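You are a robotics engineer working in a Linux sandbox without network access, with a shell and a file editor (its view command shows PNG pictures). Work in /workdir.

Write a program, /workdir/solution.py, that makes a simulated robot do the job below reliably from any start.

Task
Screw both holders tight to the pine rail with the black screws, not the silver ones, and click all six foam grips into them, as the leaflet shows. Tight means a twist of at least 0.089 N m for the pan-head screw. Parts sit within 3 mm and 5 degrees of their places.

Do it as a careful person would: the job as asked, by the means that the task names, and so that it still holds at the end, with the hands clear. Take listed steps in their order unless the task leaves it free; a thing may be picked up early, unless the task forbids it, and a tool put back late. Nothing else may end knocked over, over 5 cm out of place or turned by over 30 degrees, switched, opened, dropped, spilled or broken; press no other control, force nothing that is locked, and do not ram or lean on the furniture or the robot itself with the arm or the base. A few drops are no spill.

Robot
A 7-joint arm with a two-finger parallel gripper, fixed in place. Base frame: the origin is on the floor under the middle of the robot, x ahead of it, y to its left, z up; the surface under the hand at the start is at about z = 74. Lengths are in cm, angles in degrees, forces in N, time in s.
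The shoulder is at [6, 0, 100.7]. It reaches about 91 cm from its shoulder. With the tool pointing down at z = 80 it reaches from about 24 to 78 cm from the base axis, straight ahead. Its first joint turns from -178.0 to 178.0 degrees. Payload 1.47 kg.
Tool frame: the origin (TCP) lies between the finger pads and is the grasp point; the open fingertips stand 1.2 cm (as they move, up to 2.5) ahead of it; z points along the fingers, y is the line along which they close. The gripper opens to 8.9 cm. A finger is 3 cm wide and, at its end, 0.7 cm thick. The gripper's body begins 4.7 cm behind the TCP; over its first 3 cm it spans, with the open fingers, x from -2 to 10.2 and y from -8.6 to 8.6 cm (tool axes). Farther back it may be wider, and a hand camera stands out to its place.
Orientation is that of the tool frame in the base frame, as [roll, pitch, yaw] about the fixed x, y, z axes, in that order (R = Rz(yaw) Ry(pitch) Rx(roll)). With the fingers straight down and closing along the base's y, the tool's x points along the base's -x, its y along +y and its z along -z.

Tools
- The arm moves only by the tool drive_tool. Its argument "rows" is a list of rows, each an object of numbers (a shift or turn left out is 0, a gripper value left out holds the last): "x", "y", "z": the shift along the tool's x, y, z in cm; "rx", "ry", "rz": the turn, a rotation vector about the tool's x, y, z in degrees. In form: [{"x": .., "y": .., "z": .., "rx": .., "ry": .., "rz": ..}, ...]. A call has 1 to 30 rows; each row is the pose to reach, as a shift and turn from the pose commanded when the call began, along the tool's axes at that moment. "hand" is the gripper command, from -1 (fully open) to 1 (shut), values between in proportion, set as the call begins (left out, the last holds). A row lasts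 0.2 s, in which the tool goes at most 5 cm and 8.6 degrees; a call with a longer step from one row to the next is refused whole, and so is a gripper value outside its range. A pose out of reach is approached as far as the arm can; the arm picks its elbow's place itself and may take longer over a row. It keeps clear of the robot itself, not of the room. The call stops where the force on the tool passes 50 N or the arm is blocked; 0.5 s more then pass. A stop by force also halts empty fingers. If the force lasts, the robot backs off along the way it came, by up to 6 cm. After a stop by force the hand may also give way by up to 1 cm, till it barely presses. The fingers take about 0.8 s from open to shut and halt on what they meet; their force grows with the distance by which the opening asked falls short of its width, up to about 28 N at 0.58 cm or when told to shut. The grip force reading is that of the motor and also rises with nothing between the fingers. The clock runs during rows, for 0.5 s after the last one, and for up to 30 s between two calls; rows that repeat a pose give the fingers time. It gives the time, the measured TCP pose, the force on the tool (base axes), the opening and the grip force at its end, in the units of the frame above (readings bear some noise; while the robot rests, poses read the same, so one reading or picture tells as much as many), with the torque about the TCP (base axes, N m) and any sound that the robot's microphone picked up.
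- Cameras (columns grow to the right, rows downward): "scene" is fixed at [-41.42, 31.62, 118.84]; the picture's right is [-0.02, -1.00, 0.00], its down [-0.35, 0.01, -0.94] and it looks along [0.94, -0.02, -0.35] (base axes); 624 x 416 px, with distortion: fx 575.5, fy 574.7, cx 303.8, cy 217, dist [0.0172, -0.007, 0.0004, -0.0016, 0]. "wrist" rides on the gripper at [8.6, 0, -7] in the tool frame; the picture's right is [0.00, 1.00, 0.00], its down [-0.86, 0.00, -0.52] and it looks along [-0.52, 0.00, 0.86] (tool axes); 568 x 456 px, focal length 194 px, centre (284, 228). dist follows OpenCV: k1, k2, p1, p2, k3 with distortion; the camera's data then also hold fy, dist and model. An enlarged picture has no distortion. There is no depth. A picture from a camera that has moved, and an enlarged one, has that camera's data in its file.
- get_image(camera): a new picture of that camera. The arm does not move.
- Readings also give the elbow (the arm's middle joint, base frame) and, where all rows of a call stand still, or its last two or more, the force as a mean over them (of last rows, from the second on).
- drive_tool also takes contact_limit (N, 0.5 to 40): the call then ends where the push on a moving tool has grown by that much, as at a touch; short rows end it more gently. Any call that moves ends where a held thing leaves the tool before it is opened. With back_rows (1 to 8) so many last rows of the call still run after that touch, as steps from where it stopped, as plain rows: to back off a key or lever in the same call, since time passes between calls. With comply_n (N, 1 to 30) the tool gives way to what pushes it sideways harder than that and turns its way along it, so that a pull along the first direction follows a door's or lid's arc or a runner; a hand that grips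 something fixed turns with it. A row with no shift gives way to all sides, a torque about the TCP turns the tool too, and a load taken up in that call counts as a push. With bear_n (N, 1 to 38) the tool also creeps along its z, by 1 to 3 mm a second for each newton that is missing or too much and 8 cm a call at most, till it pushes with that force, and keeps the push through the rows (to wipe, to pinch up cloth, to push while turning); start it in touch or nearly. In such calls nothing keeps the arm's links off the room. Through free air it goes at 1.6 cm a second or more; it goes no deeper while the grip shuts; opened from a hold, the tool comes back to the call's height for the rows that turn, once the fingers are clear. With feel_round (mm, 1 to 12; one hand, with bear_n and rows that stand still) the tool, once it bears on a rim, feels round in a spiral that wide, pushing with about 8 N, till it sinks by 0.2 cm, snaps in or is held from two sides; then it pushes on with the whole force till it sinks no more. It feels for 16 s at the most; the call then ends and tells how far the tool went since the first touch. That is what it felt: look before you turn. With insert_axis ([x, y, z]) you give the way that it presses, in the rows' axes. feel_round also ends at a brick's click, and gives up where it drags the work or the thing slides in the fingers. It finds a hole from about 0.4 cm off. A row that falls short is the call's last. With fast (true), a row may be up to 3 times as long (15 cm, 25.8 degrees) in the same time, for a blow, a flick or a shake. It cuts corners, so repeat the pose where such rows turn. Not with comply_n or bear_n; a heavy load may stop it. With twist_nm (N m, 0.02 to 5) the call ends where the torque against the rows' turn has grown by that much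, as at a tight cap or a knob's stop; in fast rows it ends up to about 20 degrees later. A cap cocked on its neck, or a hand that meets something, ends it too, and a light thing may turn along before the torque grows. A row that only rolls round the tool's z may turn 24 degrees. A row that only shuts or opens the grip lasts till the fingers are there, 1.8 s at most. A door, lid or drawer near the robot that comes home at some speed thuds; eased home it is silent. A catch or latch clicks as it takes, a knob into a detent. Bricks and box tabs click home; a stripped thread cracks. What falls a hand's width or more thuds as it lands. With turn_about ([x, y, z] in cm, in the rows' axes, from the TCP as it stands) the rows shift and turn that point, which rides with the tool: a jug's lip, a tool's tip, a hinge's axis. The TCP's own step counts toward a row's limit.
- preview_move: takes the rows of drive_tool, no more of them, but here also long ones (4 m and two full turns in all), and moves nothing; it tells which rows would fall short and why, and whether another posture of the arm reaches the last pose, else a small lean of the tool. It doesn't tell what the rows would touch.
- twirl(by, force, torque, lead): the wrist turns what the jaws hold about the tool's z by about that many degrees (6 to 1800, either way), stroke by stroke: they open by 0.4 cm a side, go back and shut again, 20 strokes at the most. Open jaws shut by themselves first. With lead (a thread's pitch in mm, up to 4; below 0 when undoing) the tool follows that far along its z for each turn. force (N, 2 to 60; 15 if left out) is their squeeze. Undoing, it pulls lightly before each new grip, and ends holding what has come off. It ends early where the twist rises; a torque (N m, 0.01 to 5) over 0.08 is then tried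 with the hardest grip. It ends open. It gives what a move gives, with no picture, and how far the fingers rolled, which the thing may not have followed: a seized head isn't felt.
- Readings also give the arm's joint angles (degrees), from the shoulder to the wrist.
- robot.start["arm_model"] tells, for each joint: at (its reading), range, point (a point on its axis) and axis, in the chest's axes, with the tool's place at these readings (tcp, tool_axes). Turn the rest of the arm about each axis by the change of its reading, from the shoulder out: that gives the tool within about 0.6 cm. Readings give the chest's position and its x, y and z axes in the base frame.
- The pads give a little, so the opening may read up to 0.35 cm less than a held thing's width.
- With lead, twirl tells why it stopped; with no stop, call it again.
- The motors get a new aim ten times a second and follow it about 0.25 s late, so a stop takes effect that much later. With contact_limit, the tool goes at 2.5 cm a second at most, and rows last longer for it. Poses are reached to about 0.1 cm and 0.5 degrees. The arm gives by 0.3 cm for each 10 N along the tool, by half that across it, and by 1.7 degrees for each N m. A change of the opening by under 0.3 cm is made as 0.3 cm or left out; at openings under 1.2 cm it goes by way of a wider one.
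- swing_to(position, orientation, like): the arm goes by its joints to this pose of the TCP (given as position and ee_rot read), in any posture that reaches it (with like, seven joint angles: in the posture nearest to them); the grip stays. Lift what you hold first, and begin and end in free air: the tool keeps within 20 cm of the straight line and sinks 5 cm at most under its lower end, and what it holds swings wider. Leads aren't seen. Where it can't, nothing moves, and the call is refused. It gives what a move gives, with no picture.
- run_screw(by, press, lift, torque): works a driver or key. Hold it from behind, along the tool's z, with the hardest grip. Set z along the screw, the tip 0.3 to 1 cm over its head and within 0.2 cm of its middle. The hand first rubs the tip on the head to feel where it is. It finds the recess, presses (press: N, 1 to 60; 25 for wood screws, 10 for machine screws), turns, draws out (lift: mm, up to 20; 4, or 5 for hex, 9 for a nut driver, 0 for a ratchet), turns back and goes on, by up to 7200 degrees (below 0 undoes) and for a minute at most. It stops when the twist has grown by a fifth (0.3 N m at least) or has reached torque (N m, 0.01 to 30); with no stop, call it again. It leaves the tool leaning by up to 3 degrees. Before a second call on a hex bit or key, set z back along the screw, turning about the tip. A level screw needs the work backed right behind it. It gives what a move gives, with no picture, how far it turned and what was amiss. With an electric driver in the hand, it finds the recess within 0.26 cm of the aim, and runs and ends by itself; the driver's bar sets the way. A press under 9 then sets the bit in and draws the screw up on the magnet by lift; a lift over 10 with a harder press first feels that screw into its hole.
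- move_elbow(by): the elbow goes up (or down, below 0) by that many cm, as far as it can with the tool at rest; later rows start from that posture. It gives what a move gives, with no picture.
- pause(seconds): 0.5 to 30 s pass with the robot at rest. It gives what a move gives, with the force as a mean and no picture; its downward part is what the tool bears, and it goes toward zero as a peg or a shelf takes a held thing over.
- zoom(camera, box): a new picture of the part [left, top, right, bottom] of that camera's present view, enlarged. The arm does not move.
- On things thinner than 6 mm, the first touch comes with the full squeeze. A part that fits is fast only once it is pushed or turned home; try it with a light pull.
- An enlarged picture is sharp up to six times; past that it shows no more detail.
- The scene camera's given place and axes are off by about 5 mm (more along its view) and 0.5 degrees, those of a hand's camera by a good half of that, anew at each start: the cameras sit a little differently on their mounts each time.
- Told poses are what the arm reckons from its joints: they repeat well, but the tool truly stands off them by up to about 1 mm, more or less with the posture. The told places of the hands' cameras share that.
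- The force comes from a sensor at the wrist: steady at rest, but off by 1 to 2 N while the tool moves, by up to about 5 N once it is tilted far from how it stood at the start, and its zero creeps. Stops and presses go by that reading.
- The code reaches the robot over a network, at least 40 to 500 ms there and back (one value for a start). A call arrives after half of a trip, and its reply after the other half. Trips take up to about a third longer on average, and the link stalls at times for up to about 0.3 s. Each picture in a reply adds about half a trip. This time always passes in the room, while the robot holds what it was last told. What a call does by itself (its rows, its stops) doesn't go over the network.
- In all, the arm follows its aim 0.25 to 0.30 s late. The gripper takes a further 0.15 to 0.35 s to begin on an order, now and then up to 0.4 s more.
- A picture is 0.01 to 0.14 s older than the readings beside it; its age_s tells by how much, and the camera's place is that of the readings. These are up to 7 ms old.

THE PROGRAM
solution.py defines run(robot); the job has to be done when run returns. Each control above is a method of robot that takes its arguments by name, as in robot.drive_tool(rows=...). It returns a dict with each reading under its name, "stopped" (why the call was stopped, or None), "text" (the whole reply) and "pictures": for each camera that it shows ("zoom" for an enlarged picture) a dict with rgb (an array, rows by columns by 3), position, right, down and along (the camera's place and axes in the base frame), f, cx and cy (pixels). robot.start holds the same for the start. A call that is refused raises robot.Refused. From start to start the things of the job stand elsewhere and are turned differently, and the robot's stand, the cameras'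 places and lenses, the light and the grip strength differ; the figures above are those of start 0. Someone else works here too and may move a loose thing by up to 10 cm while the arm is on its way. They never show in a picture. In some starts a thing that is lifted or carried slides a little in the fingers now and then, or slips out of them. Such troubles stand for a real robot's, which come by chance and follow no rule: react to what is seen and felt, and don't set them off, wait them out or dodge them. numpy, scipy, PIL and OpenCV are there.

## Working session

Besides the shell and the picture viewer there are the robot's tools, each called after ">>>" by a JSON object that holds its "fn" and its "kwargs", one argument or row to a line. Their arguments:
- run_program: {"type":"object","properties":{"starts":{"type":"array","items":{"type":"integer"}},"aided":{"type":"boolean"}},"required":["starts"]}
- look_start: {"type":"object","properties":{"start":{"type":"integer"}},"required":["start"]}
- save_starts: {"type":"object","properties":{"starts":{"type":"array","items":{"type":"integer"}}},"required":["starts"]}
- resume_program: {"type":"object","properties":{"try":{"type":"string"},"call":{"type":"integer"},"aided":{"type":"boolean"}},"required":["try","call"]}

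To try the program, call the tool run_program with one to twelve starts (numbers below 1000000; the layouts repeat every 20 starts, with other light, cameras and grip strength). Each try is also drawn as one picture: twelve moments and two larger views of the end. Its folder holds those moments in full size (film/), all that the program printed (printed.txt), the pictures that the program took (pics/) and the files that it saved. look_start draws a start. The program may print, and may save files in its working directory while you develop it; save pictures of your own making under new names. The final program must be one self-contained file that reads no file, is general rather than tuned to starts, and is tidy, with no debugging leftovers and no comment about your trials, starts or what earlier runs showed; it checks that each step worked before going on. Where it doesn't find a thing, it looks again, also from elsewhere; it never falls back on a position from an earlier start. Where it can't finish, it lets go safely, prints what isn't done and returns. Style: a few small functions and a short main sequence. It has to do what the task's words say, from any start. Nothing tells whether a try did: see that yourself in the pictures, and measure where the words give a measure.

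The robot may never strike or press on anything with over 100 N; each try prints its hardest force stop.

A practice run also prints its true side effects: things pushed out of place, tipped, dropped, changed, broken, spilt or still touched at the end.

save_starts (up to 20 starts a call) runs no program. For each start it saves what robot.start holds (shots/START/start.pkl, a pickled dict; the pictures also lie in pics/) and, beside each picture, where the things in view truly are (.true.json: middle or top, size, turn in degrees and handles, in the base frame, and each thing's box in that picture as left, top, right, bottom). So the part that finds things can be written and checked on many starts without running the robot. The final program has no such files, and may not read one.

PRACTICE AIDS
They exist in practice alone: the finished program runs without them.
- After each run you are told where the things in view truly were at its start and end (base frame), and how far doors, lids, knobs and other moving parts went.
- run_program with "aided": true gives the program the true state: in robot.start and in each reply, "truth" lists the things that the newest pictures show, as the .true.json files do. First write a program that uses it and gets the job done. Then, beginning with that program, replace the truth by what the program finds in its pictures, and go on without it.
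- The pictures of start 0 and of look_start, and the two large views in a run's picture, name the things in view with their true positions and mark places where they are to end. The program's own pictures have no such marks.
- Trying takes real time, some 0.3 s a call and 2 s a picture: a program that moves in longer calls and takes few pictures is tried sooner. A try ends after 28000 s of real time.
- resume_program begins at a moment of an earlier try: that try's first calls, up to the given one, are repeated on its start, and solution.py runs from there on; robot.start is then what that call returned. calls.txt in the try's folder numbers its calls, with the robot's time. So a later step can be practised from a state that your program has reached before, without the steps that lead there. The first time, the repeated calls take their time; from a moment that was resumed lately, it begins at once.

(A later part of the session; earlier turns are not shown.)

View /workdir/tmp/a.png

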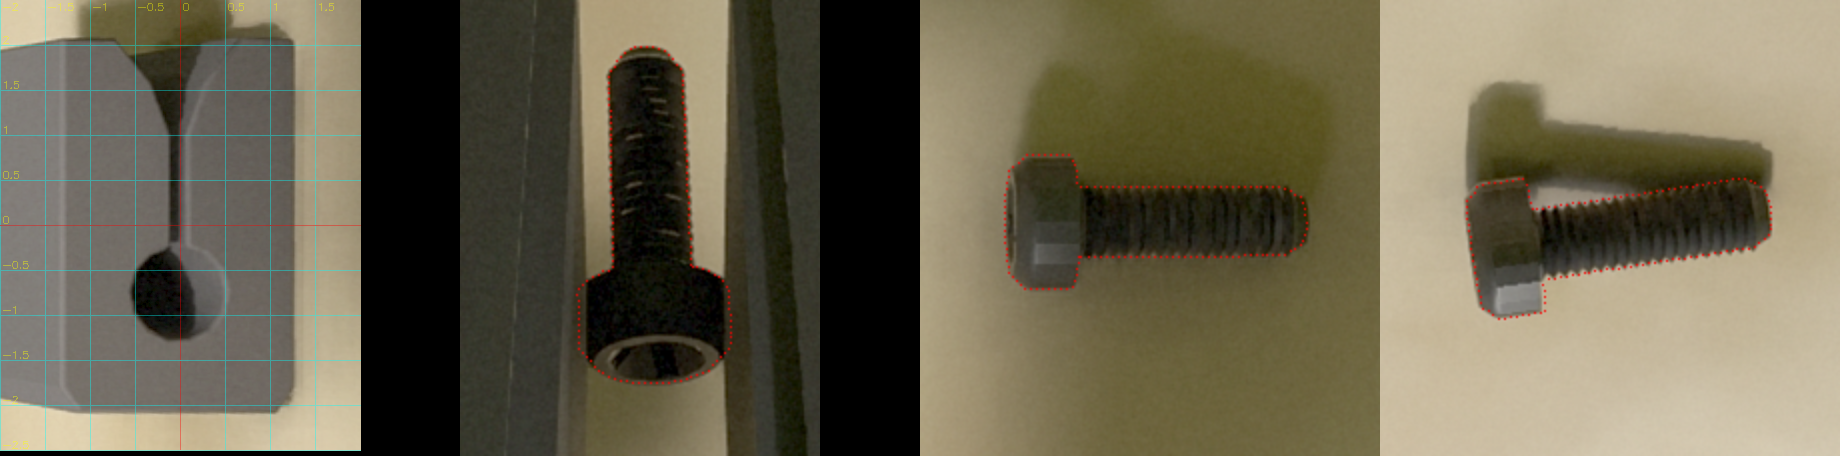

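```bash
cd /workdir && wc -l src/*.py && cat src/a_geometry.py src/b_shapes.py src/c_arm.py
```

```text
   92 src/a_geometry.py
   69 src/b_shapes.py
  100 src/c_arm.py
  186 src/d_vision.py
   55 src/e_space.py
  120 src/f_kinds.py
  142 src/g_bench.py
  134 src/h_handling.py
  898 total
import contextlib
import itertools
from collections import namedtuple

import cv2
import numpy as np
from scipy.optimize import least_squares
from scipy.spatial.transform import Rotation

# ---------------------------------------------------------------- geometry
# Lengths are in cm, angles in degrees; a pose is a 4 x 4 matrix.

X, Y, Z = np.eye(3)
inverse, norm = np.linalg.inv, np.linalg.norm


def heading(yaw):
    return np.array([np.cos(np.radians(yaw)), np.sin(np.radians(yaw)), 0.0])


def yaw_of(vector):
    return np.degrees(np.arctan2(vector[1], vector[0]))


def wrap(angle, period=360):
    return (angle + period / 2) % period - period / 2


def shift(vector):
    pose = np.eye(4)
    pose[:3, 3] = vector
    return pose


def turn(vector):
    pose = np.eye(4)
    pose[:3, :3] = cv2.Rodrigues(np.radians(np.array(vector, float)))[0]
    return pose


def turn_of(pose):
    return Rotation.from_matrix(pose[:3, :3]).as_rotvec(degrees=True)


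def origin(pose):
    return pose[:3, 3]


def axis(pose, vector):
    return pose[:3, :3] @ vector


def apply(pose, points):
    return np.asarray(points) @ pose[:3, :3].T + pose[:3, 3]


def level(point, yaw):
    return shift(point) @ turn(yaw * Z)


def raised(pose, height):
    return shift(height * Z) @ pose


def hand_at(point, yaw, lean=0.0, spot=(0, 0, 0)):
    """Tool pose with its `spot` at `point`, the camera side toward `yaw`, the fingers leaning that way."""
    return level(point, yaw) @ turn(180 * X) @ turn(lean * Y) @ shift(-np.array(spot))


def gap(one, other):
    return norm(origin(one) - origin(other))


def between(start, goal, step):
    """Poses on the straight way to the goal, at most `step` cm and 8 degrees apart."""
    way, spin = origin(goal) - origin(start), turn_of(inverse(start) @ goal)
    count = int(max(norm(way) / step, norm(spin) / 8)) + 1
    return [shift(way * k / count) @ start @ turn(spin * k / count) for k in range(1, count + 1)]


def box(xs, ys, zs):
    return np.array(list(itertools.product(xs, ys, zs)), float)


def prism(outline, ys):
    return np.array([(x, y, z) for x, z in outline for y in ys], float)


def lathe(*rings):
    return np.array([radius * heading(a) + z * Z for radius, z in rings for a in range(0, 360, 20)])


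# ---------------------------------------------------------------- shapes, as lists of convex pieces

# The rail's frame: x along it to the right, y away from the robot, z up from the bench top.
BENCH_HEIGHT, RAIL_TOP, SEAT = 74.0, 3.8, 3.5
HOLDER_AT, HOLE_AT, SLOT_AT = (-11.5, 11.5), (-9.3, 9.3), (-5.2, 0.0, 5.2)
HOLES = [np.array([holder + hole, 0, SEAT]) for holder in HOLDER_AT for hole in HOLE_AT]
JIG = [box((-26.2, 26.2), (-6.5, 6.5), (0, .6))] + [box((s * 19, s * 26.2), (-6.5, 6.5), (0, 1.7)) for s in (-1, 1)]
RAIL = [box((-24, 24), (-4.45, 4.45), (0, RAIL_TOP))]
# What stands round the jig: the bench top, the carton, the screw block, the wall and the next workplace.
BENCH_TOP = box((-58, 52), (-27, 38), (-10, -.3))
STATION = [box((-42.2, -31.7), (-22, -14), (0, 1.6)), box((26.8, 40.2), (-16.9, -13.1), (0, 2.2)),
           box((52.8, 70), (-90, 90), (-10, 90)), box((-99, -59), (-24, 3), (0, 5))]
# Where things may stand before the bench has been looked over.
UNSEEN = [box((-58, 52), (-27, 38), (0, 6.5)), box((-58, 52), (12, 38), (0, 27)), box((27.5, 52), (-27, 38), (0, 23))]
# Where the hand goes to look at the rail's holes: point, yaw, lean, and the holes' numbers.
SIGHTINGS = [((0, -8, 24), 90, 15, (0, 1, 2, 3)), ((-14, 0, 13), 180, 0, (0,)), ((4.5, 0, 11), 180, 0, (1, 2)),
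             ((-3, 0, 14), 180, -20, (1, 2)), ((6, -2, 12), 165, 35, (1, 2)), ((-6, -2, 12), 15, 35, (1, 2)),
             ((-4.5, 0, 11), 0, 0, (1, 2)), ((3, 0, 14), 0, -20, (1, 2)), ((13, 0, 13), 0, 0, (3,))]
NEXT_LEAFLET = shift((-51, 20, 0))
# A leaflet's origin is the middle of its lower edge; its sheet leans back along y.
SHEET, SHEET_LEAN = [box((-21, 21), (0, 29.7), (-5, 0))], turn(62 * X)
# A holder's origin is under its middle.
HOLDER_TOP, TAB, SLOT_FLOOR = 6.0, 0.4, 1.7
HOLDER = [box((-10.4, 10.4), (-1.7, 1.7), (0, TAB)), box((-7.45, 7.45), (-1.7, 1.7), (0, SLOT_FLOOR))] + [
    box((side * a, side * b), (-1.7, 1.7), (0, HOLDER_TOP))
    for side in (-1, 1) for a, b in ((1.15, 4.05), (6.35, 7.45))]
# A foam grip's origin is its middle; z points to the notch, y runs along the notch.
FOAM = [prism([(side * x, z) for side in (-1, 1) for x, z in ((1.15, -2.1), (1.3, -1.95), (1.3, 2.1))], (-1.4, 1.4))]
# A screw's origin is the middle of its head; z points away from the tip.
SCREW_TIP = 1.78
SCREW = [lathe((.45, -.19), (.45, .1), (.36, .2)), lathe((.235, -.19), (.235, -1.66), (.16, -SCREW_TIP))]
# The driver's origin is the tip of its bit; z points up the handle.
HANDLE = [np.array([(x * a, y * b, z) for x, y, _ in box((-1, 1), (-1, 1), (0,)) for a, b, z in (
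    (1.8, 1.8, 11.5), (2.1, 1.85, 11.8), (1.85, 2.1, 11.8), (2.1, 1.85, 21.7), (1.85, 2.1, 21.7), (1.8, 1.8, 22))])]
BIT = [lathe((.08, .1), (.29, .85), (.29, 8.6))]
DRIVER = HANDLE + BIT + [lathe((.8, 8.6), (3.2, 9.7), (3.2, 10.7))]
TOOL_BLOCK, DRIVER_REST = [box((-5.25, 5.25), (-3.5, 3.5), (-.6, 6.4))], 0.6


def fingertip(width):
    """How far the fingertips stand ahead of the TCP at an opening."""
    return np.interp(width, (0, 2.8, 4, 6, 7.5, 8.87), (2.5, 2.52, 2.44, 2.12, 1.72, 1.2))


def hand_shape(width):
    inner, tip = width / 2, fingertip(width)
    pieces = [prism(((-2.2, -4.7), (2.2, -4.7), (3.7, -15), (-3.7, -15)), (-5.1, 5.1))]
    for side in (-1, 1):
        plate = ((-1.5, tip - 3.8), (1.5, tip - 3.8), (1.5, tip - .2), (1.3, tip), (-1.3, tip), (-1.5, tip - .2))
        knuckle = box((-.7, .7), (inner * .77 + 5.3,), (tip - 6.2, tip - 7.2))
        pieces += [piece * (1, side, 1) for piece in (
            prism(plate, (inner, inner + .7)),
            box((-.75, .75), (inner + .7, inner + 1.4), (tip - 3.8, tip - .8)),
            box((-1.3, 1.3), (inner + .2, inner + 1.7), (tip - 3.8, tip - 7)),
            np.vstack([knuckle, box((-.8, .8), (inner + 1.5,), (tip - 3.9, tip - 7.2))]))]
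    return pieces


# The camera and the socket on the other side of the hand, which the camera does not see.
HAND_BACK = [prism(((7.6, -8), (9.6, -6.5), (10.9, -8.7), (3.7, -15)), (-1.6, 1.6)),
             box((-5.6, -3), (-1.7, 1.7), (-12, -8.2))]


def cloud(shape):
    """Points on the edges and diagonals of a shape's pieces."""
    pairs = np.array([pair for piece in shape for pair in itertools.combinations(piece[::len(piece) // 14 + 1], 2)])
    return np.vstack(shape + [pairs[:, 0] * part + pairs[:, 1] * (1 - part) for part in (.25, .5, .75)])


# ---------------------------------------------------------------- the arm


class Trouble(Exception):
    """A step did not work."""


class Chain:
    """The arm's kinematics."""

    def __init__(self, start):
        model, chest = start['arm_model'], np.array(start['chest position'])
        self.zero, self.limits = np.array(model['at']), np.array(model['range']).T + [[6], [-6]]
        self.points, self.axes = chest + model['point'], np.array([a / norm(a) for a in model['axis']])
        self.tool = shift(chest + model['tcp']) @ turn(turn_of(np.array(model['tool_axes']).T))

    def forward(self, joints):
        """The tool's pose, and a point and the direction of each joint's axis."""
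        pose, points, axes = np.eye(4), [], []
        for point, direction, angle in zip(self.points, self.axes, joints - self.zero):
            points.append(apply(pose, point))
            axes.append(axis(pose, direction))
            pose = pose @ shift(point) @ turn(direction * angle) @ shift(-point)
        return pose @ self.tool, np.array(points), np.array(axes)

    def solve(self, goal, joints):
        """Joint angles near the given ones that reach the goal, or None."""
        for _ in range(30):
            pose, points, axes = self.forward(joints)
            miss = np.r_[origin(goal) - origin(pose), 25 * np.radians(turn_of(goal @ inverse(pose)))]
            if norm(miss) < 0.05:
                return joints
            slopes = np.vstack([np.cross(axes, origin(pose) - points).T, 25 * axes.T])
            step = np.degrees(slopes.T @ np.linalg.solve(slopes @ slopes.T + np.eye(6), miss))
            joints = np.clip(joints + step * min(1, 25 / np.abs(step).max()), *self.limits)
        return None

    def posture(self, goal):
        """An elbow-up posture that reaches the goal, or None."""
        bearing = yaw_of(apply(goal, -24.7 * Z) - self.points[0])
        roll = wrap(bearing - yaw_of(np.cross(Z, axis(goal, Y))))
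        return self.solve(goal, np.clip([bearing, 10, 0, 90, 0, 70, roll], *self.limits))


class Arm:
    """The robot's controls, in terms of poses in the base frame."""

    def __init__(self, robot):
        self.robot, self.chain, self.mount = robot, Chain(robot.start), np.zeros(6)
        self.note(robot.start)
        self.camera = View(robot.start['pictures']['wrist'], self.mount, self.pose, self.width)

    def note(self, reply):
        self.pose = shift(reply['position'])
        self.pose[:3, :3] = Rotation.from_euler('xyz', reply['ee_rot'], degrees=True).as_matrix()
        self.width, self.squeeze, self.joints = reply['gripper_width'], reply['finger_force'], np.array(reply['joint angles'])
        self.force, self.torque = np.array(reply.get('mean force', reply['force'])), np.array(reply['wrist_torque'])
        self.told = reply['text']
        return reply['stopped']

    def follow(self, poses, **options):
        """One call through these poses. Returns why it was stopped, or None."""
        moves = [inverse(self.pose) @ pose for pose in poses]
        rows = [dict(zip(('x', 'y', 'z', 'rx', 'ry', 'rz'), np.r_[origin(m), turn_of(m)].tolist())) for m in moves]
        return self.note(self.robot.drive_tool(rows=rows, **options))

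    def move(self, *goals, step=4.0, rest=0, **options):
        """Go straight from goal to goal, `step` cm a row. Returns why it was stopped, or None."""
        poses = [pose for leg in zip((self.pose, *goals), goals) for pose in between(*leg, step)] + [goals[-1]] * rest
        for first in range(0, len(poses), 30):
            stopped = self.follow(poses[first:first + 30], **options)
            if stopped or gap(self.pose, poses[first:first + 30][-1]) > 1.5:
                return stopped or 'the arm fell short'
        return None

    def swing(self, goal, joints):
        """Go by the joints to a posture, if the arm finds a way."""
        angles = Rotation.from_matrix(goal[:3, :3]).as_euler('xyz', degrees=True).tolist()
        with contextlib.suppress(self.robot.Refused):
            self.robot.swing_to(position=origin(goal).tolist(), orientation=angles, like=joints.tolist())
            self.note(self.robot.pause(seconds=0.5))

    def grip(self, width):
        self.follow([self.pose] * 5, hand=float(np.clip(1 - 2 * width / 8.87, -1, 1)))
        return self.width

    def look(self, point=None, radius=None):
        """A wrist picture: the whole view, or enlarged to show `radius` cm round a point."""
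        if point is None:
            picture = self.robot.get_image(camera='wrist')['pictures']['wrist']
        else:
            seen = apply(self.camera.tool @ inverse(self.pose), point)
            size = np.array(self.camera.rgb.shape[1::-1])
            half = size / 2 * np.clip(2.3 * radius * self.camera.f / norm(seen - self.camera.eye) / size[1], 1 / 6, 1)
            middle = np.clip(self.camera.pixels(seen), half, size - half)
            corners = np.r_[middle - half, middle + half].round().astype(int).tolist()
            picture = self.robot.zoom(camera='wrist', box=corners)['pictures']['zoom']
        return View(picture, self.mount, self.pose, self.width)
```

```bash
cd /workdir && cat src/d_vision.py src/e_space.py
```

```text
# ---------------------------------------------------------------- pictures


class View:
    """A picture and its camera. `mount` corrects the told camera: shifts and turns in its own axes."""

    def __init__(self, picture, mount, tool, width):
        self.picture, self.tool, self.width = picture, tool, width
        told = np.array([picture['right'], picture['down'], picture['along']])
        self.eye = picture['position'] + mount[:3] @ told
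        self.axes = turn(mount[3:])[:3, :3].T @ told
        self.f, self.middle = picture['f'], np.array([picture['cx'], picture['cy']]) - 0.5
        self.rgb = picture['rgb']

    def pixels(self, points):
        seen = (points - self.eye) @ self.axes.T
        return seen[..., :2] / np.maximum(seen[..., 2:], 0.5) * self.f + self.middle

    def mask(self, shape, pose, grow=0):
        mask = np.zeros(self.rgb.shape[:2], np.uint8)
        for piece in shape:
            hull = cv2.convexHull(np.int32(self.pixels(apply(pose, piece)) * 8))
            cv2.fillConvexPoly(mask, hull, 1, shift=3)
        return cv2.dilate(mask, np.ones((2 * grow + 1,) * 2, np.uint8))

    def clear(self, things=()):
        """1 where neither the hand nor one of the things is seen."""
        masks = [self.mask(shape, pose, round(1 + self.f / 200)) for shape, pose in [(hand_shape(self.width), self.tool), *things]]
        return np.pad(1 - np.max(masks, 0)[2:-2, 2:-2], 2)

    def grey(self):
        return cv2.GaussianBlur(self.rgb.mean(2, dtype=np.float32), (0, 0), 0.8)

    def logs(self):
        return np.log(cv2.GaussianBlur(np.float32(self.rgb), (0, 0), 1.0) + 8).transpose(2, 0, 1)

    def woodiness(self):
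        """High on wood, lit or shaded; low on black and grey things."""
        red, _, blue = self.logs()
        return red - 0.65 * blue

    def dullness(self):
        """Low on orange things only."""
        red, green, _ = self.logs()
        return np.minimum(green - red, -0.3)

    def specks(self):
        """Low on small dark things."""
        size = round(0.04 * self.f) | 1
        return -cv2.morphologyEx(self.woodiness(), cv2.MORPH_BLACKHAT, np.ones((size, size)))

    def paper_edges(self):
        """Low where paper begins beyond wood."""
        red, _, blue = self.logs()
        return cv2.filter2D(red - blue, -1, np.float32([[0.25]] * 4 + [[0]] * 7 + [[-0.25]] * 4))


def sample(image, pixels):
    return cv2.remap(image, np.float32(pixels), None, cv2.INTER_LINEAR)


def grid(pose, half_x, half_y, step):
    """Points on the xy plane of a pose; rows run along y, columns along x."""
    xs, ys = (np.arange(-round(half / step), round(half / step) + 1) * step for half in (half_x, half_y))
    return apply(pose, xs[None, :, None] * X + ys[:, None, None] * Y)


def stencil(yaw, step, frames):
    """A filter of nested rectangles, each given as half its length, half its width and the weight of its mean."""
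    x, y, _ = grid(turn(-yaw * Z), *[norm(frames[-1][:2])] * 2, step).transpose(2, 0, 1)
    insides = [np.clip(np.minimum(a - abs(x), b - abs(y)) / step + 0.5, 0, 1) for a, b, _ in frames]
    rings = np.diff([0 * x] + insides, axis=0)
    return np.float32(sum(ring / ring.sum() * weight for ring, (_, _, weight) in zip(rings, frames)))


def find_jig(view):
    """The rail's frame, from the dark jig round the light rail, and how well that matches."""
    points = grid(shift([*view.eye[:2], BENCH_HEIGHT + 2]), 70, 70, 0.5)
    pixels = view.pixels(points)
    seen = sample(view.clear(), pixels)
    dark = cv2.morphologyEx(np.log(sample(view.grey(), pixels) + 8) * seen, cv2.MORPH_BLACKHAT, np.ones((11, 11)))
    dark = np.where(seen, np.minimum(dark / 0.6, 1), 0.5)
    frames = (22.5, 3.5, -1), (24.2, 4.7, 0), (26.2, 6.3, 1), (27.2, 7.5, 0), (29, 9, -0.5)
    scores = np.array([cv2.filter2D(dark, -1, stencil(yaw, 0.5, frames)) for yaw in range(180)])
    yaw, row, column = np.unravel_index(scores.argmax(), scores.shape)
    middle = points[row, column] - 2 * Z
    return level(middle, yaw if heading(yaw + 90) @ middle > 0 else yaw + 180), scores.max()


def find_hole(view, near, radius, reach):
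    """The middle of a dark round hole in the level plane through `near`, and how clear its rim is (0 to 1)."""
    step = radius / 25
    points = grid(shift(near), reach + radius, reach + radius, step)
    down, right = np.gradient(cv2.GaussianBlur(np.log(sample(view.grey(), view.pixels(points)) + 15), (0, 0), 1.2))
    score = 0
    for x, y, _ in map(heading, range(0, 360, 10)):
        rim = np.tanh((right * x + down * y) / 0.06)
        score += cv2.warpAffine(rim, np.float32([[1, 0, -25 * x], [0, 1, -25 * y]]), rim.shape) / 36
    return points[np.unravel_index(score.argmax(), score.shape)], score.max()


def outline(view, shape, pose, clear):
    """Visible points on a shape's outline: in the shape's frame, in pixels, and their outward normals."""
    found = []
    for piece in shape:
        corners = view.pixels(apply(pose, piece))
        ring = cv2.convexHull(np.float32(corners), returnPoints=False)[:, 0]
        ring = np.r_[ring, ring[0]]
        sides = np.diff(corners[ring], axis=0)
        lengths = norm(sides, axis=1) + 1e-9
        places = np.interp(np.arange(1, lengths.sum() - .1, 3), np.r_[0, lengths.cumsum()], np.arange(len(ring)))
        side, part = places.astype(int), places[:, None] % 1
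        normals = sides[side, ::-1] * (1, -1) / lengths[side, None]
        found.append(np.c_[piece[ring[side]] * (1 - part) + piece[ring[side + 1]] * part, normals])
    points, normals = np.hsplit(np.vstack(found + [np.zeros((1, 5))]), [3])
    pixels = view.pixels(apply(pose, points))
    keep = sample(clear & ~view.mask(shape, pose), [pixels + 2.5 * normals])[0] & sample(clear, [pixels])[0] > 0
    return points[keep], pixels[keep], normals[keep]


def find_steps(image, pixels, normals, reach, either_way):
    """Along each normal, where the image rises most steeply, and how steeply."""
    along = np.arange(-np.ceil(reach) - 1, np.ceil(reach) + 1.1, 0.5)
    lines = pixels[:, None] + along[None, :, None] * normals[:, None]
    profile = sum(sample(image, lines + k * normals[:, None, ::-1] * (1, -1)) for k in (-1.2, 0, 1.2)) / 3
    slope, along = (profile[:, 2:] - profile[:, :-2]), along[1:-1]
    slope = abs(slope) if either_way else slope
    best = (slope * np.exp(-0.5 * (along / reach) ** 2))[:, 1:-1].argmax(1) + 1
    before, peak, after = (slope[np.arange(len(best)), best + k] for k in (-1, 0, 1))
    return along[best] + np.clip(0.25 * (after - before) / np.maximum(2 * peak - before - after, 1e-6), -.5, .5), peak


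def fit_outline(views, shape, guess, slack, reach, tone=View.woodiness, others=()):
    """Fit a shape, lower in `tone` than its background, to its outline in the views.

    `slack` tells how far the guess may be off (shifts and turns in the shape's axes), `reach` how far to
    look for the outline. Returns the pose and the share of the outline that was found there.
    """
    def posed(change):
        return guess @ shift(change[:3] * slack[:3]) @ turn(change[3:] * slack[3:])

    def misses(change):
        pose = posed(change)
        return np.concatenate([((view.pixels(apply(pose, points)) - marks) * normals).sum(1)
                               for view, points, marks, normals in edges])

    layers = [(view, view.clear(others), tone(view), view.grey()) for view in views]
    change, share = np.zeros(6), 0.0
    for part in (1, 1, 0.5, 0.25, 0.1, 0):
        edges, spreads, count = [], [], 0
        for view, clear, toned, grey in layers:
            points, pixels, normals = outline(view, shape, posed(change), clear)
            if len(points):
                span = max(2.5, part * reach * view.f / norm(origin(guess) - view.eye))
                by_grey = tone is View.grey or part == 0 and tone is View.woodiness
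                offsets, slopes = find_steps(grey if by_grey else toned, pixels, normals, span, tone is View.grey)
                sharp = slopes > (1.2 if by_grey else 0.025)
                edges.append((view, points[sharp], (pixels + offsets[:, None] * normals)[sharp], normals[sharp]))
                spreads += [span / 3] * sharp.sum()
                count += len(points)
        if len(spreads) < 8:
            return guess, 0.0
        for _ in range(3):
            miss = misses(change)
            slopes = np.array([(misses(change + 1e-3 * step) - miss) * 1e3 for step in np.eye(6)])
            weighted = slopes / (np.square(spreads) + miss ** 2) / 8
            change = change - np.linalg.solve(weighted @ slopes.T + np.eye(6), weighted @ miss + change)
        share = (np.abs(misses(change)) < 1.5).sum() / count
    return posed(change), share


def notch_match(views, pose):
    """How well the sides of a foam grip at this pose show its notch, slit and eye (up to 1)."""
    x, z = np.meshgrid(np.arange(-1, 1.01, 0.05), np.arange(-1.85, 1.86, 0.05))
    cut = (np.hypot(x, z + 0.95) < 0.48) | ((abs(x) < np.maximum(0.6 * (z - 0.9), 0.08)) & (z > -0.95))
    matches = [0]
    for view in views:
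        eye = apply(inverse(pose), view.eye)
        if abs(eye[1]) > 0.25 * norm(eye):
            face = np.dstack([x, np.full_like(x, 1.4 * np.sign(eye[1])), z])
            tone = np.log(sample(view.grey(), view.pixels(apply(pose, face))) + 8)
            marks = np.minimum(abs(tone - np.median(tone)), 0.25)
            matches.append(np.cov(marks.ravel(), cut.ravel())[0, 1] / (marks.std() * cut.std() + 1e-3))
    return sum(matches) / len(views)


# ---------------------------------------------------------------- free space


class Space:
    """Tells where the hand can be among `things`, at one opening and with a load (points in the tool frame)."""

    def __init__(self, chain, things, width, load=np.zeros((0, 3))):
        pieces = [(piece, pose) for shape, pose in things for piece in shape]
        self.frames = np.array([inverse(pose @ shift((piece.min(0) + piece.max(0)) / 2)) for piece, pose in pieces])
        self.halves = np.array([np.ptp(piece, axis=0) / 2 for piece, _ in pieces])
        self.chain, self.hand = chain, np.vstack([cloud(hand_shape(width) + HAND_BACK), load])
        self.margins = 0.15 + 0.07 * np.maximum(fingertip(width) - self.hand[:, 2], 0)

    def distances(self, points, boxes=slice(None)):
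        frames = self.frames[boxes]
        return (abs(frames[:, :3, :3] @ points.T + frames[:, :3, 3:]) - self.halves[boxes, :, None]).max(1)

    def room(self, pose):
        """What the hand has to spare at a pose."""
        near = self.distances(apply(pose, [-6 * Z]))[:, 0] < 16
        return (self.distances(apply(pose, self.hand), near) - self.margins).min(initial=3)

    def links_clear(self, joints):
        pose, points, _ = self.chain.forward(joints)
        bends = [points[3], points[5], points[6], apply(pose, -19 * Z)]
        return self.distances(np.vstack([np.linspace(*link, 7) for link in zip(bends, bends[1:])])).min() > 5.5

    def posture(self, pose, spare=0.0, headroom=0.0):
        """Joint angles for a free pose from which the hand can also rise by `headroom`, or None."""
        joints = self.chain.posture(pose) if self.room(pose) > spare else None
        if joints is None or self.chain.solve(raised(pose, headroom), joints) is None or not self.links_clear(joints):
            return None
        return joints

    def allows(self, pose, spare=0.0, headroom=6.0):
        return self.posture(pose, spare, headroom) is not None

    def route(self, start, first, goal, last):
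        """The lowest free way from one posture to another, as poses from above the start to above the goal, or None."""
        count = int(max(gap(start, goal) / 3, abs(last - first).max() / 8)) + 2
        parts = np.linspace(0, 1, count)
        postures = [first + (last - first) * part for part in parts]
        turns = [self.chain.forward(joints)[0] for joints in postures]
        inward = Z - 0.7 * heading(yaw_of(origin(start) + origin(goal)))
        for height, bow in ((0, 0), (7, 0), (11, 0), (15, 0), (19, 0), (11, 7), (15, 8), (19, 10), (11, 20), (22, 22)):
            ends = [np.maximum(origin(pose), (-999, -999, BENCH_HEIGHT + height)) for pose in (start, goal)]
            points = [ends[0] + (ends[1] - ends[0]) * k + bow * inward * (1 - (2 * k - 1) ** 4) for k in parts]
            poses = [shift(point - origin(pose)) @ pose for point, pose in zip(points, turns)]
            if all(self.room(pose) > 0.8 for pose in poses[1:-1]):
                solved = (self.chain.solve(pose, joints) for pose, joints in zip(poses[::3], postures[::3]))
                if all(joints is not None and self.links_clear(joints) for joints in solved):
                    return [shift(ends[0] - origin(start)) @ start, *poses[1:-1], shift(ends[1] - origin(goal)) @ goal]
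        return None
```

```bash
cd /workdir && cat src/f_kinds.py src/g_bench.py
```

```text
# ---------------------------------------------------------------- the things of the job

# How a thing shows from above: low in `tone` by `contrast` at all `heights`, within a stencil of `frames`.
Looks = namedtuple('Looks', 'tone contrast heights step frames turn match')
# Where the fingers may close on a thing, along which axis, how wide it is there, and how awkward that is.
Hold = namedtuple('Hold', 'point across width cost')
SQUARE = [turn(angle * Z) for angle in (0, 180, 90, 270)]


class Thing:
    """A thing, where it was last seen. `rest` is its pose on the bench, in a level frame under its middle."""
    rest, middle, tone = np.eye(4), np.zeros(3), staticmethod(View.woodiness)
    depth, hover, squash = 1.5, 3.5, 0.0
    leans, twists, slides = (0, 15, -15, 30, -30, 42, -38, 52, 60), (0, -15, 15, -30, 30), (0, -1.1, 1.1)

    def __init__(self, pose):
        self.pose = pose

    def guesses(self):
        return [self.pose]

    def fit(self, views, guess, slack, reach, others):
        return fit_outline(views, self.shape, guess, np.array(slack), reach, self.tone, others)

    def grasps(self, floor):
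        """Ways to take it where it lies: their cost, the tool's pose, the width held and the opening."""
        for hold, side in itertools.product(self.holds, (-90, 90)):
            point, across = apply(self.pose, hold.point), axis(self.pose, hold.across)
            for lean, twist, slide in itertools.product(self.leans, self.twists, self.slides):
                pose = hand_at(point, yaw_of(across) + side + twist, lean, (slide, 0, self.depth))
                lift = max(floor + 0.4 - apply(pose, [(-1.2, 0, 2.2), (1.2, 0, 2.2)])[:, 2].min(), 0)
                cost = hold.cost + abs(lean) / 20 + abs(twist) / 8 + abs(slide) / 2 + lift
                if abs(across[2]) < 0.7 and lift < 2.3 - self.depth:
                    for play in (1.6, 0.7):
                        yield cost - play, raised(pose, lift), hold.width, hold.width + play + abs(twist) / 20


class Leaflet(Thing):
    name, count, shape, rest = 'leaflet', 1, SHEET, SHEET_LEAN
    looks = Looks(View.paper_edges, 0.25, (0,), 0.4, ((21, 0.5, 1), (22, 0.6, 0)), 1, 0.5)


class Driver(Thing):
    name, count, shape, rest = 'screwdriver', 1, DRIVER, shift(DRIVER_REST * Z)
    looks = Looks(View.dullness, 0.4, (12.6, 22.4), 0.25, ((2.2, 2.2, 1), (3, 3, -0.5)), 6, 0.25)
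    middle, radius, hover, tone = 16 * Z, 9, 7, staticmethod(View.dullness)
    loose, lying, gripped = (1, 1, .05, .3, .3, 8), (.5, .5, .05, .3, .3, 3), (.3, .3, .5, 2, 2, 0.2)

    def fit(self, views, guess, slack, reach, others):
        about = shift(self.middle)
        pose, share = fit_outline(views, [HANDLE[0] - self.middle], guess @ about, np.array(slack), reach, self.tone)
        return pose @ inverse(about), share

    def grasps(self, floor):
        for quarter, lean in itertools.product(SQUARE, (-46, -52)):
            pose = self.pose @ quarter @ hand_at(17.5 * Z, 0, lean, (0, 0, 0.7))
            yield abs(wrap(yaw_of(axis(pose, Z)) - yaw_of(origin(pose)))) / 10 - lean / 10, pose, 4.2, 6.2


class Holder(Thing):
    name, count, shape, radius = 'holder', 2, HOLDER, 12
    looks = Looks(View.woodiness, 0.6, (0.2,), 0.3, ((10.3, 1.6, 1), (10.6, 1.9, 0), (11.6, 2.9, -0.6)), 2, 0.5)
    loose, lying, gripped = (1, 1, .1, .3, .5, 4), (.5, .5, .02, 0, 0, 2), (.5, .05, .15, .1, .5, .5)
    holds = [Hold((x, 0, 4.6), *way) for way in ((Y, 3.4, 0), (X, 2.9, 5)) for x in (-2.6, 2.6)]
    leans, twists, slides = (0, 15, -15, 30), (0,), (0,)


class Foam(Thing):
    name, count, shape, radius, rest = 'foam grip', 6, FOAM, 3.6, shift(1.3 * Z) @ turn(90 * Y)
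    looks = Looks(View.woodiness, 0.45, (0.3, 2.4), 0.2, ((2, 1.3, 1), (2.3, 1.6, 0), (3, 2.3, -0.7)), 6, 0.42)
    loose, lying, gripped = (.3, 1, 1, 15, 3, 3), (.02, .5, .5, 8, 0, 0), (.15, .05, .3, .5, 3, .5)
    holds, squash = [Hold((0, 0, 0), *way) for way in ((Y, 2.8, 0), (X, 2.6, 0), (Z, 4.2, 1.5))], 0.75
    # The grasp from behind that leaves its foot free, with the width held and the opening.
    fitting = inverse(rest) @ hand_at((0.9, 0, 0.1), 180, 62, (-1.5, 0, 2.5)), 2.8, 4.2

    def guesses(self):
        return [self.pose @ turn(angle * X) for angle in (0, 45, 90, 135)]


class Screw(Thing):
    name, count, shape, radius, rest = 'screw', 4, SCREW, 2.2, shift((0.6, 0, 0.47)) @ turn(81 * Y)
    looks = Looks(View.specks, 0.35, (0.35,), 0.125, ((0.9, 0.25, 1), (1.3, 0.6, 0), (1.8, 0.9, -1)), 15, 0.3)
    middle, depth, hover = -0.6 * Z, 2.13, 1.6
    loose, lying, gripped = (.3, .5, .5, 20, 15, 0), (.01, .5, .5, 15, 0, 0), (.1, .05, .25, 3, 8, 0)
    holds = [Hold((0, 0, 0), Y, 0.9, 0), Hold((0, 0, -1.1), Y, 0.6, 4)]
    fitting = inverse(rest) @ hand_at(origin(rest), 180, 62, (-1.13, 0, 2.13)), 0.9, 2.4

    def guesses(self):
        ways = [level(apply(self.pose, self.middle), yaw_of(axis(self.pose, Z)) + half) for half in (0, 180)]
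        return [way @ shift(rise * Z) @ turn(tilt * Y) @ shift(-self.middle)
                for way in ways for tilt, rise in ((81, 0), (60, 0.35), (112, 0.35))]


def search(views, rail, kind, known):
    """What the views seem to show of this kind among the known things, the best first."""
    looks = kind.looks
    points = np.float32(grid(rail @ shift((-3.5, 5.5, 0)), 54.5, 32.2, looks.step))
    total = count = 0
    for view in views:
        shown, tone = view.clear(known), looks.tone(view)
        layers = [view.pixels(points + height * Z) for height in looks.heights]
        seen = np.min([sample(shown, pixels) for pixels in layers], 0)
        tones = np.max([sample(tone, pixels) for pixels in layers], 0)
        if seen.any():
            total += seen * np.clip((np.percentile(tones[seen > 0], 65) - tones) / looks.contrast, 0, 1)
            count += seen
    yaws, plan = range(-90, 90, looks.turn), np.float32(total / np.maximum(count, 1))
    scores = np.array([cv2.filter2D(plan, -1, stencil(yaw, looks.step, looks.frames), borderType=cv2.BORDER_CONSTANT)
                       for yaw in yaws])
    best, found = scores.max(0), []
    while best.max() > looks.match:
        row, column = np.unravel_index(best.argmax(), best.shape)
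        spot = level(points[row, column], yaw_of(axis(rail, X)) + yaws[scores[:, row, column].argmax()])
        found.append(kind(spot @ kind.rest))
        SCORES.append(best.max())
        length, width, _ = looks.frames[0]
        best[(abs(apply(inverse(spot), points)[..., :2]) < (length + width + .6, 1.5 * width + .6)).all(2)] = 0
    return found


# ---------------------------------------------------------------- the bench


class Bench:
    """What is known of the workplace, and how the arm gets round it and looks at it."""

    def __init__(self, arm):
        self.arm, self.rail = arm, None
        self.leaflet = self.stand = None
        self.held = self.grasp = self.span = None
        self.loose, self.fitted, self.mistakes = [], [], []

    def things(self, without=None):
        things = [(RAIL + STATION, self.rail), (SHEET, self.rail @ NEXT_LEAFLET @ SHEET_LEAN)]
        things += [(UNSEEN, self.rail)] if self.stand is None else [(SHEET, self.leaflet), (TOOL_BLOCK, self.stand)]
        return things + [(part.shape, part.pose) for part in self.loose + self.fitted if part not in (self.held, without)]

    def space(self, width=None, without=None, load=True):
        things = self.things(without) + [(JIG + [BENCH_TOP], self.rail)]
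        points = apply(inverse(self.grasp), cloud(self.held.shape)) if self.held and load else np.zeros((0, 3))
        return Space(self.arm.chain, things, width or self.arm.width, points)

    def travel(self, *goals):
        """Go round all things to the first of the goals that is free, and return it."""
        arm, space = self.arm, self.space()
        for goal in goals:
            joints = space.posture(goal)
            route = joints is not None and space.route(arm.pose, arm.joints, goal, joints)
            if route:
                break
        else:
            raise Trouble('the hand finds no free way')
        for leg in (route[:1], route[1:], [goal]):
            if len(leg) > 1 or not np.allclose(leg[0], arm.pose, atol=0.03):
                stopped = arm.move(*leg, step=3.5, rest=1)
                if stopped:
                    raise Trouble(stopped)
        if not self.held and abs(arm.joints - joints).max() > 12 and space.room(goal) > 2.5:
            arm.swing(goal, joints)
        DEBUG('travel', arm, goal, joints)
        return goal

    def find_rail(self):
        arm = self.arm
        shoulder, height = arm.chain.points[0] * (1, 1, 0), BENCH_HEIGHT + 38
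        arm.move(raised(arm.pose, max(height - arm.pose[2, 3], 0)))
        for yaw in yaw_of(origin(arm.pose) - shoulder) + np.array([-10, -45, 25, -80, 60, -25]):
            pose = hand_at(shoulder + 45 * heading(yaw) + height * Z, yaw, 15)
            arm.swing(pose, arm.chain.posture(pose))
            rail, match = find_jig(arm.look())
            if match > 0.45:
                arm.move(rail @ hand_at((0, -8, 35), 90, 15), rest=1)
                self.rail, match = find_jig(arm.look())
                if match > 0.45 and self.calibrate():
                    return
        raise Trouble('the rail is not in sight')

    def calibrate(self):
        """Find the camera's true mount and the rail's exact place, from its holes seen from several sides."""
        sights, space = [], self.space()
        for point, yaw, lean, numbers in SIGHTINGS:
            pose = self.rail @ hand_at(point, yaw, lean)
            if space.allows(pose):
                self.travel(pose)
                for hole in (HOLES[number] for number in numbers):
                    view = self.arm.look(apply(self.rail, hole), 2.5)
                    middle, clearness = find_hole(view, apply(self.rail, hole), 0.275, 1.6)
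                    sights += [(hole, view, view.pixels(middle))] * int(clearness > 0.6)
                if len(sights) < 3:
                    return False

        def misses(values):
            rail = self.rail @ level(values[6:9], values[9])
            return np.concatenate([values[:6] * 0.02] + [
                (View(view.picture, values[:6], view.tool, view.width).pixels(apply(rail, hole)) - pixel)
                * norm(apply(rail, hole) - view.eye) / view.f for hole, view, pixel in sights])

        best = least_squares(misses, np.zeros(10), loss='soft_l1', f_scale=0.02)
        DEBUG('calibrated', len(sights), best.x, abs(best.fun).max())
        if len(sights) < 9 or np.median(abs(best.fun)) > 0.04:
            return False
        self.arm.mount, self.rail = best.x[:6], self.rail @ level(best.x[6:9], best.x[9])
        return True

    def viewpoints(self, point, distance, yaws=()):
        """Tool poses that show a point well clear of the fingers, from as nearly above as may be."""
        bearing = yaw_of(point - self.arm.chain.points[0])
        return [hand_at(point, yaw, lean, (8.6 - 0.19 * far, 0, 0.98 * far - 7))
                for lean in (11, 22, 33, 44, 55) for far in (distance, distance + 6, distance + 14)
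                for yaw in (*yaws, bearing, bearing - 35, bearing + 35)]

    def survey(self, aside=0):
        """Look over the whole bench and list the loose things on it."""
        views = []
        for x, y in [(x, -13) for x in (36, 17, -2, -22, -43)] + [(x, 12) for x in (-43, -22, -2, 17, 36)]:
            point = apply(self.rail, (x + aside, y + aside, 0))
            self.travel(*self.viewpoints(point, 41))
            views += [self.arm.look(point, radius) for radius in ((21, 60) if x > 0 else (21,))]
        known = [(RAIL + STATION[:2] + JIG[1:], self.rail), (SHEET, self.rail @ NEXT_LEAFLET @ SHEET_LEAN)]
        known += [(part.shape, part.pose) for part in self.fitted]
        found = {}
        for kind in (Leaflet, Driver, Holder, Foam, Screw):
            shown = views if kind is Driver else [view for view in views if view.f > 1.2 * self.arm.camera.f]
            seen = search(shown, self.rail, kind, known + [(JIG, self.rail)] * (kind is not Screw))
            seen = [part for part in seen if not any(type(m) is kind and gap(m.pose, part.pose) < 1.5 for m in self.mistakes)]
            found[kind] = seen[:kind.count - sum(type(part) is kind for part in self.fitted)]
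            known += [(kind.shape + TOOL_BLOCK * (kind is Driver), part.pose) for part in found[kind]]
        DEBUG('survey', self, found, views)
        if self.stand is None:
            if not (found[Leaflet] and found[Driver]):
                raise Trouble('the leaflet or the screwdriver is not in sight')
            self.leaflet, self.stand = found[Leaflet][0].pose, found[Driver][0].pose
        self.loose = found[Driver] + found[Holder] + found[Foam] + found[Screw]

    def fit(self, part, views, guesses, slack, reach):
        """Bring a part's pose up to date from the views; False if it is not there."""
        others = [thing for thing in self.things(part)[2:]] + [(RAIL, self.rail)] * int(part.pose[2, 3] < BENCH_HEIGHT + 3)
        pose, share = max((part.fit(views, guess, slack, reach, others) for guess in guesses), key=lambda fit: fit[1])
        DEBUG('fit', self, part, pose, share, views)
        if share > 0.4:
            part.pose = pose
        return share > 0.4

    def inspect(self, part):
        """Look closely at a loose part from two sides."""
        point, space, views = apply(part.pose, part.middle), self.space(), []
        facing = yaw_of(np.cross(Z, axis(self.arm.pose, Y)))
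        along = facing + wrap(yaw_of(axis(part.pose @ inverse(part.rest), X)) - facing, 180)
        pairs = ([pose @ shift(side * Y) for side in (-base, base)] for pose in self.viewpoints(point, 17 + part.radius, (along, along + 180))
                 for base in (10, 4))
        for pose in next((pair for pair in pairs if all(space.allows(pose, 1, 2) for pose in pair)), []):
            self.travel(pose)
            views.append(self.arm.look(point, part.radius + 0.5))
        if not views or not self.fit(part, views, part.guesses(), part.loose, min(0.2 * part.radius, 1)):
            self.mistakes.append(part)
            raise Trouble(f'a {part.name} is not where it was seen')
        if isinstance(part, Foam):
            turns = [quarter @ turn(half * X) for quarter in SQUARE[::2] for half in (0, 180)]
            DEBUG('notch', np.array([notch_match(views, part.pose @ way) for way in turns]))
            part.pose = max((part.pose @ way for way in turns), key=lambda pose: notch_match(views, pose))
```

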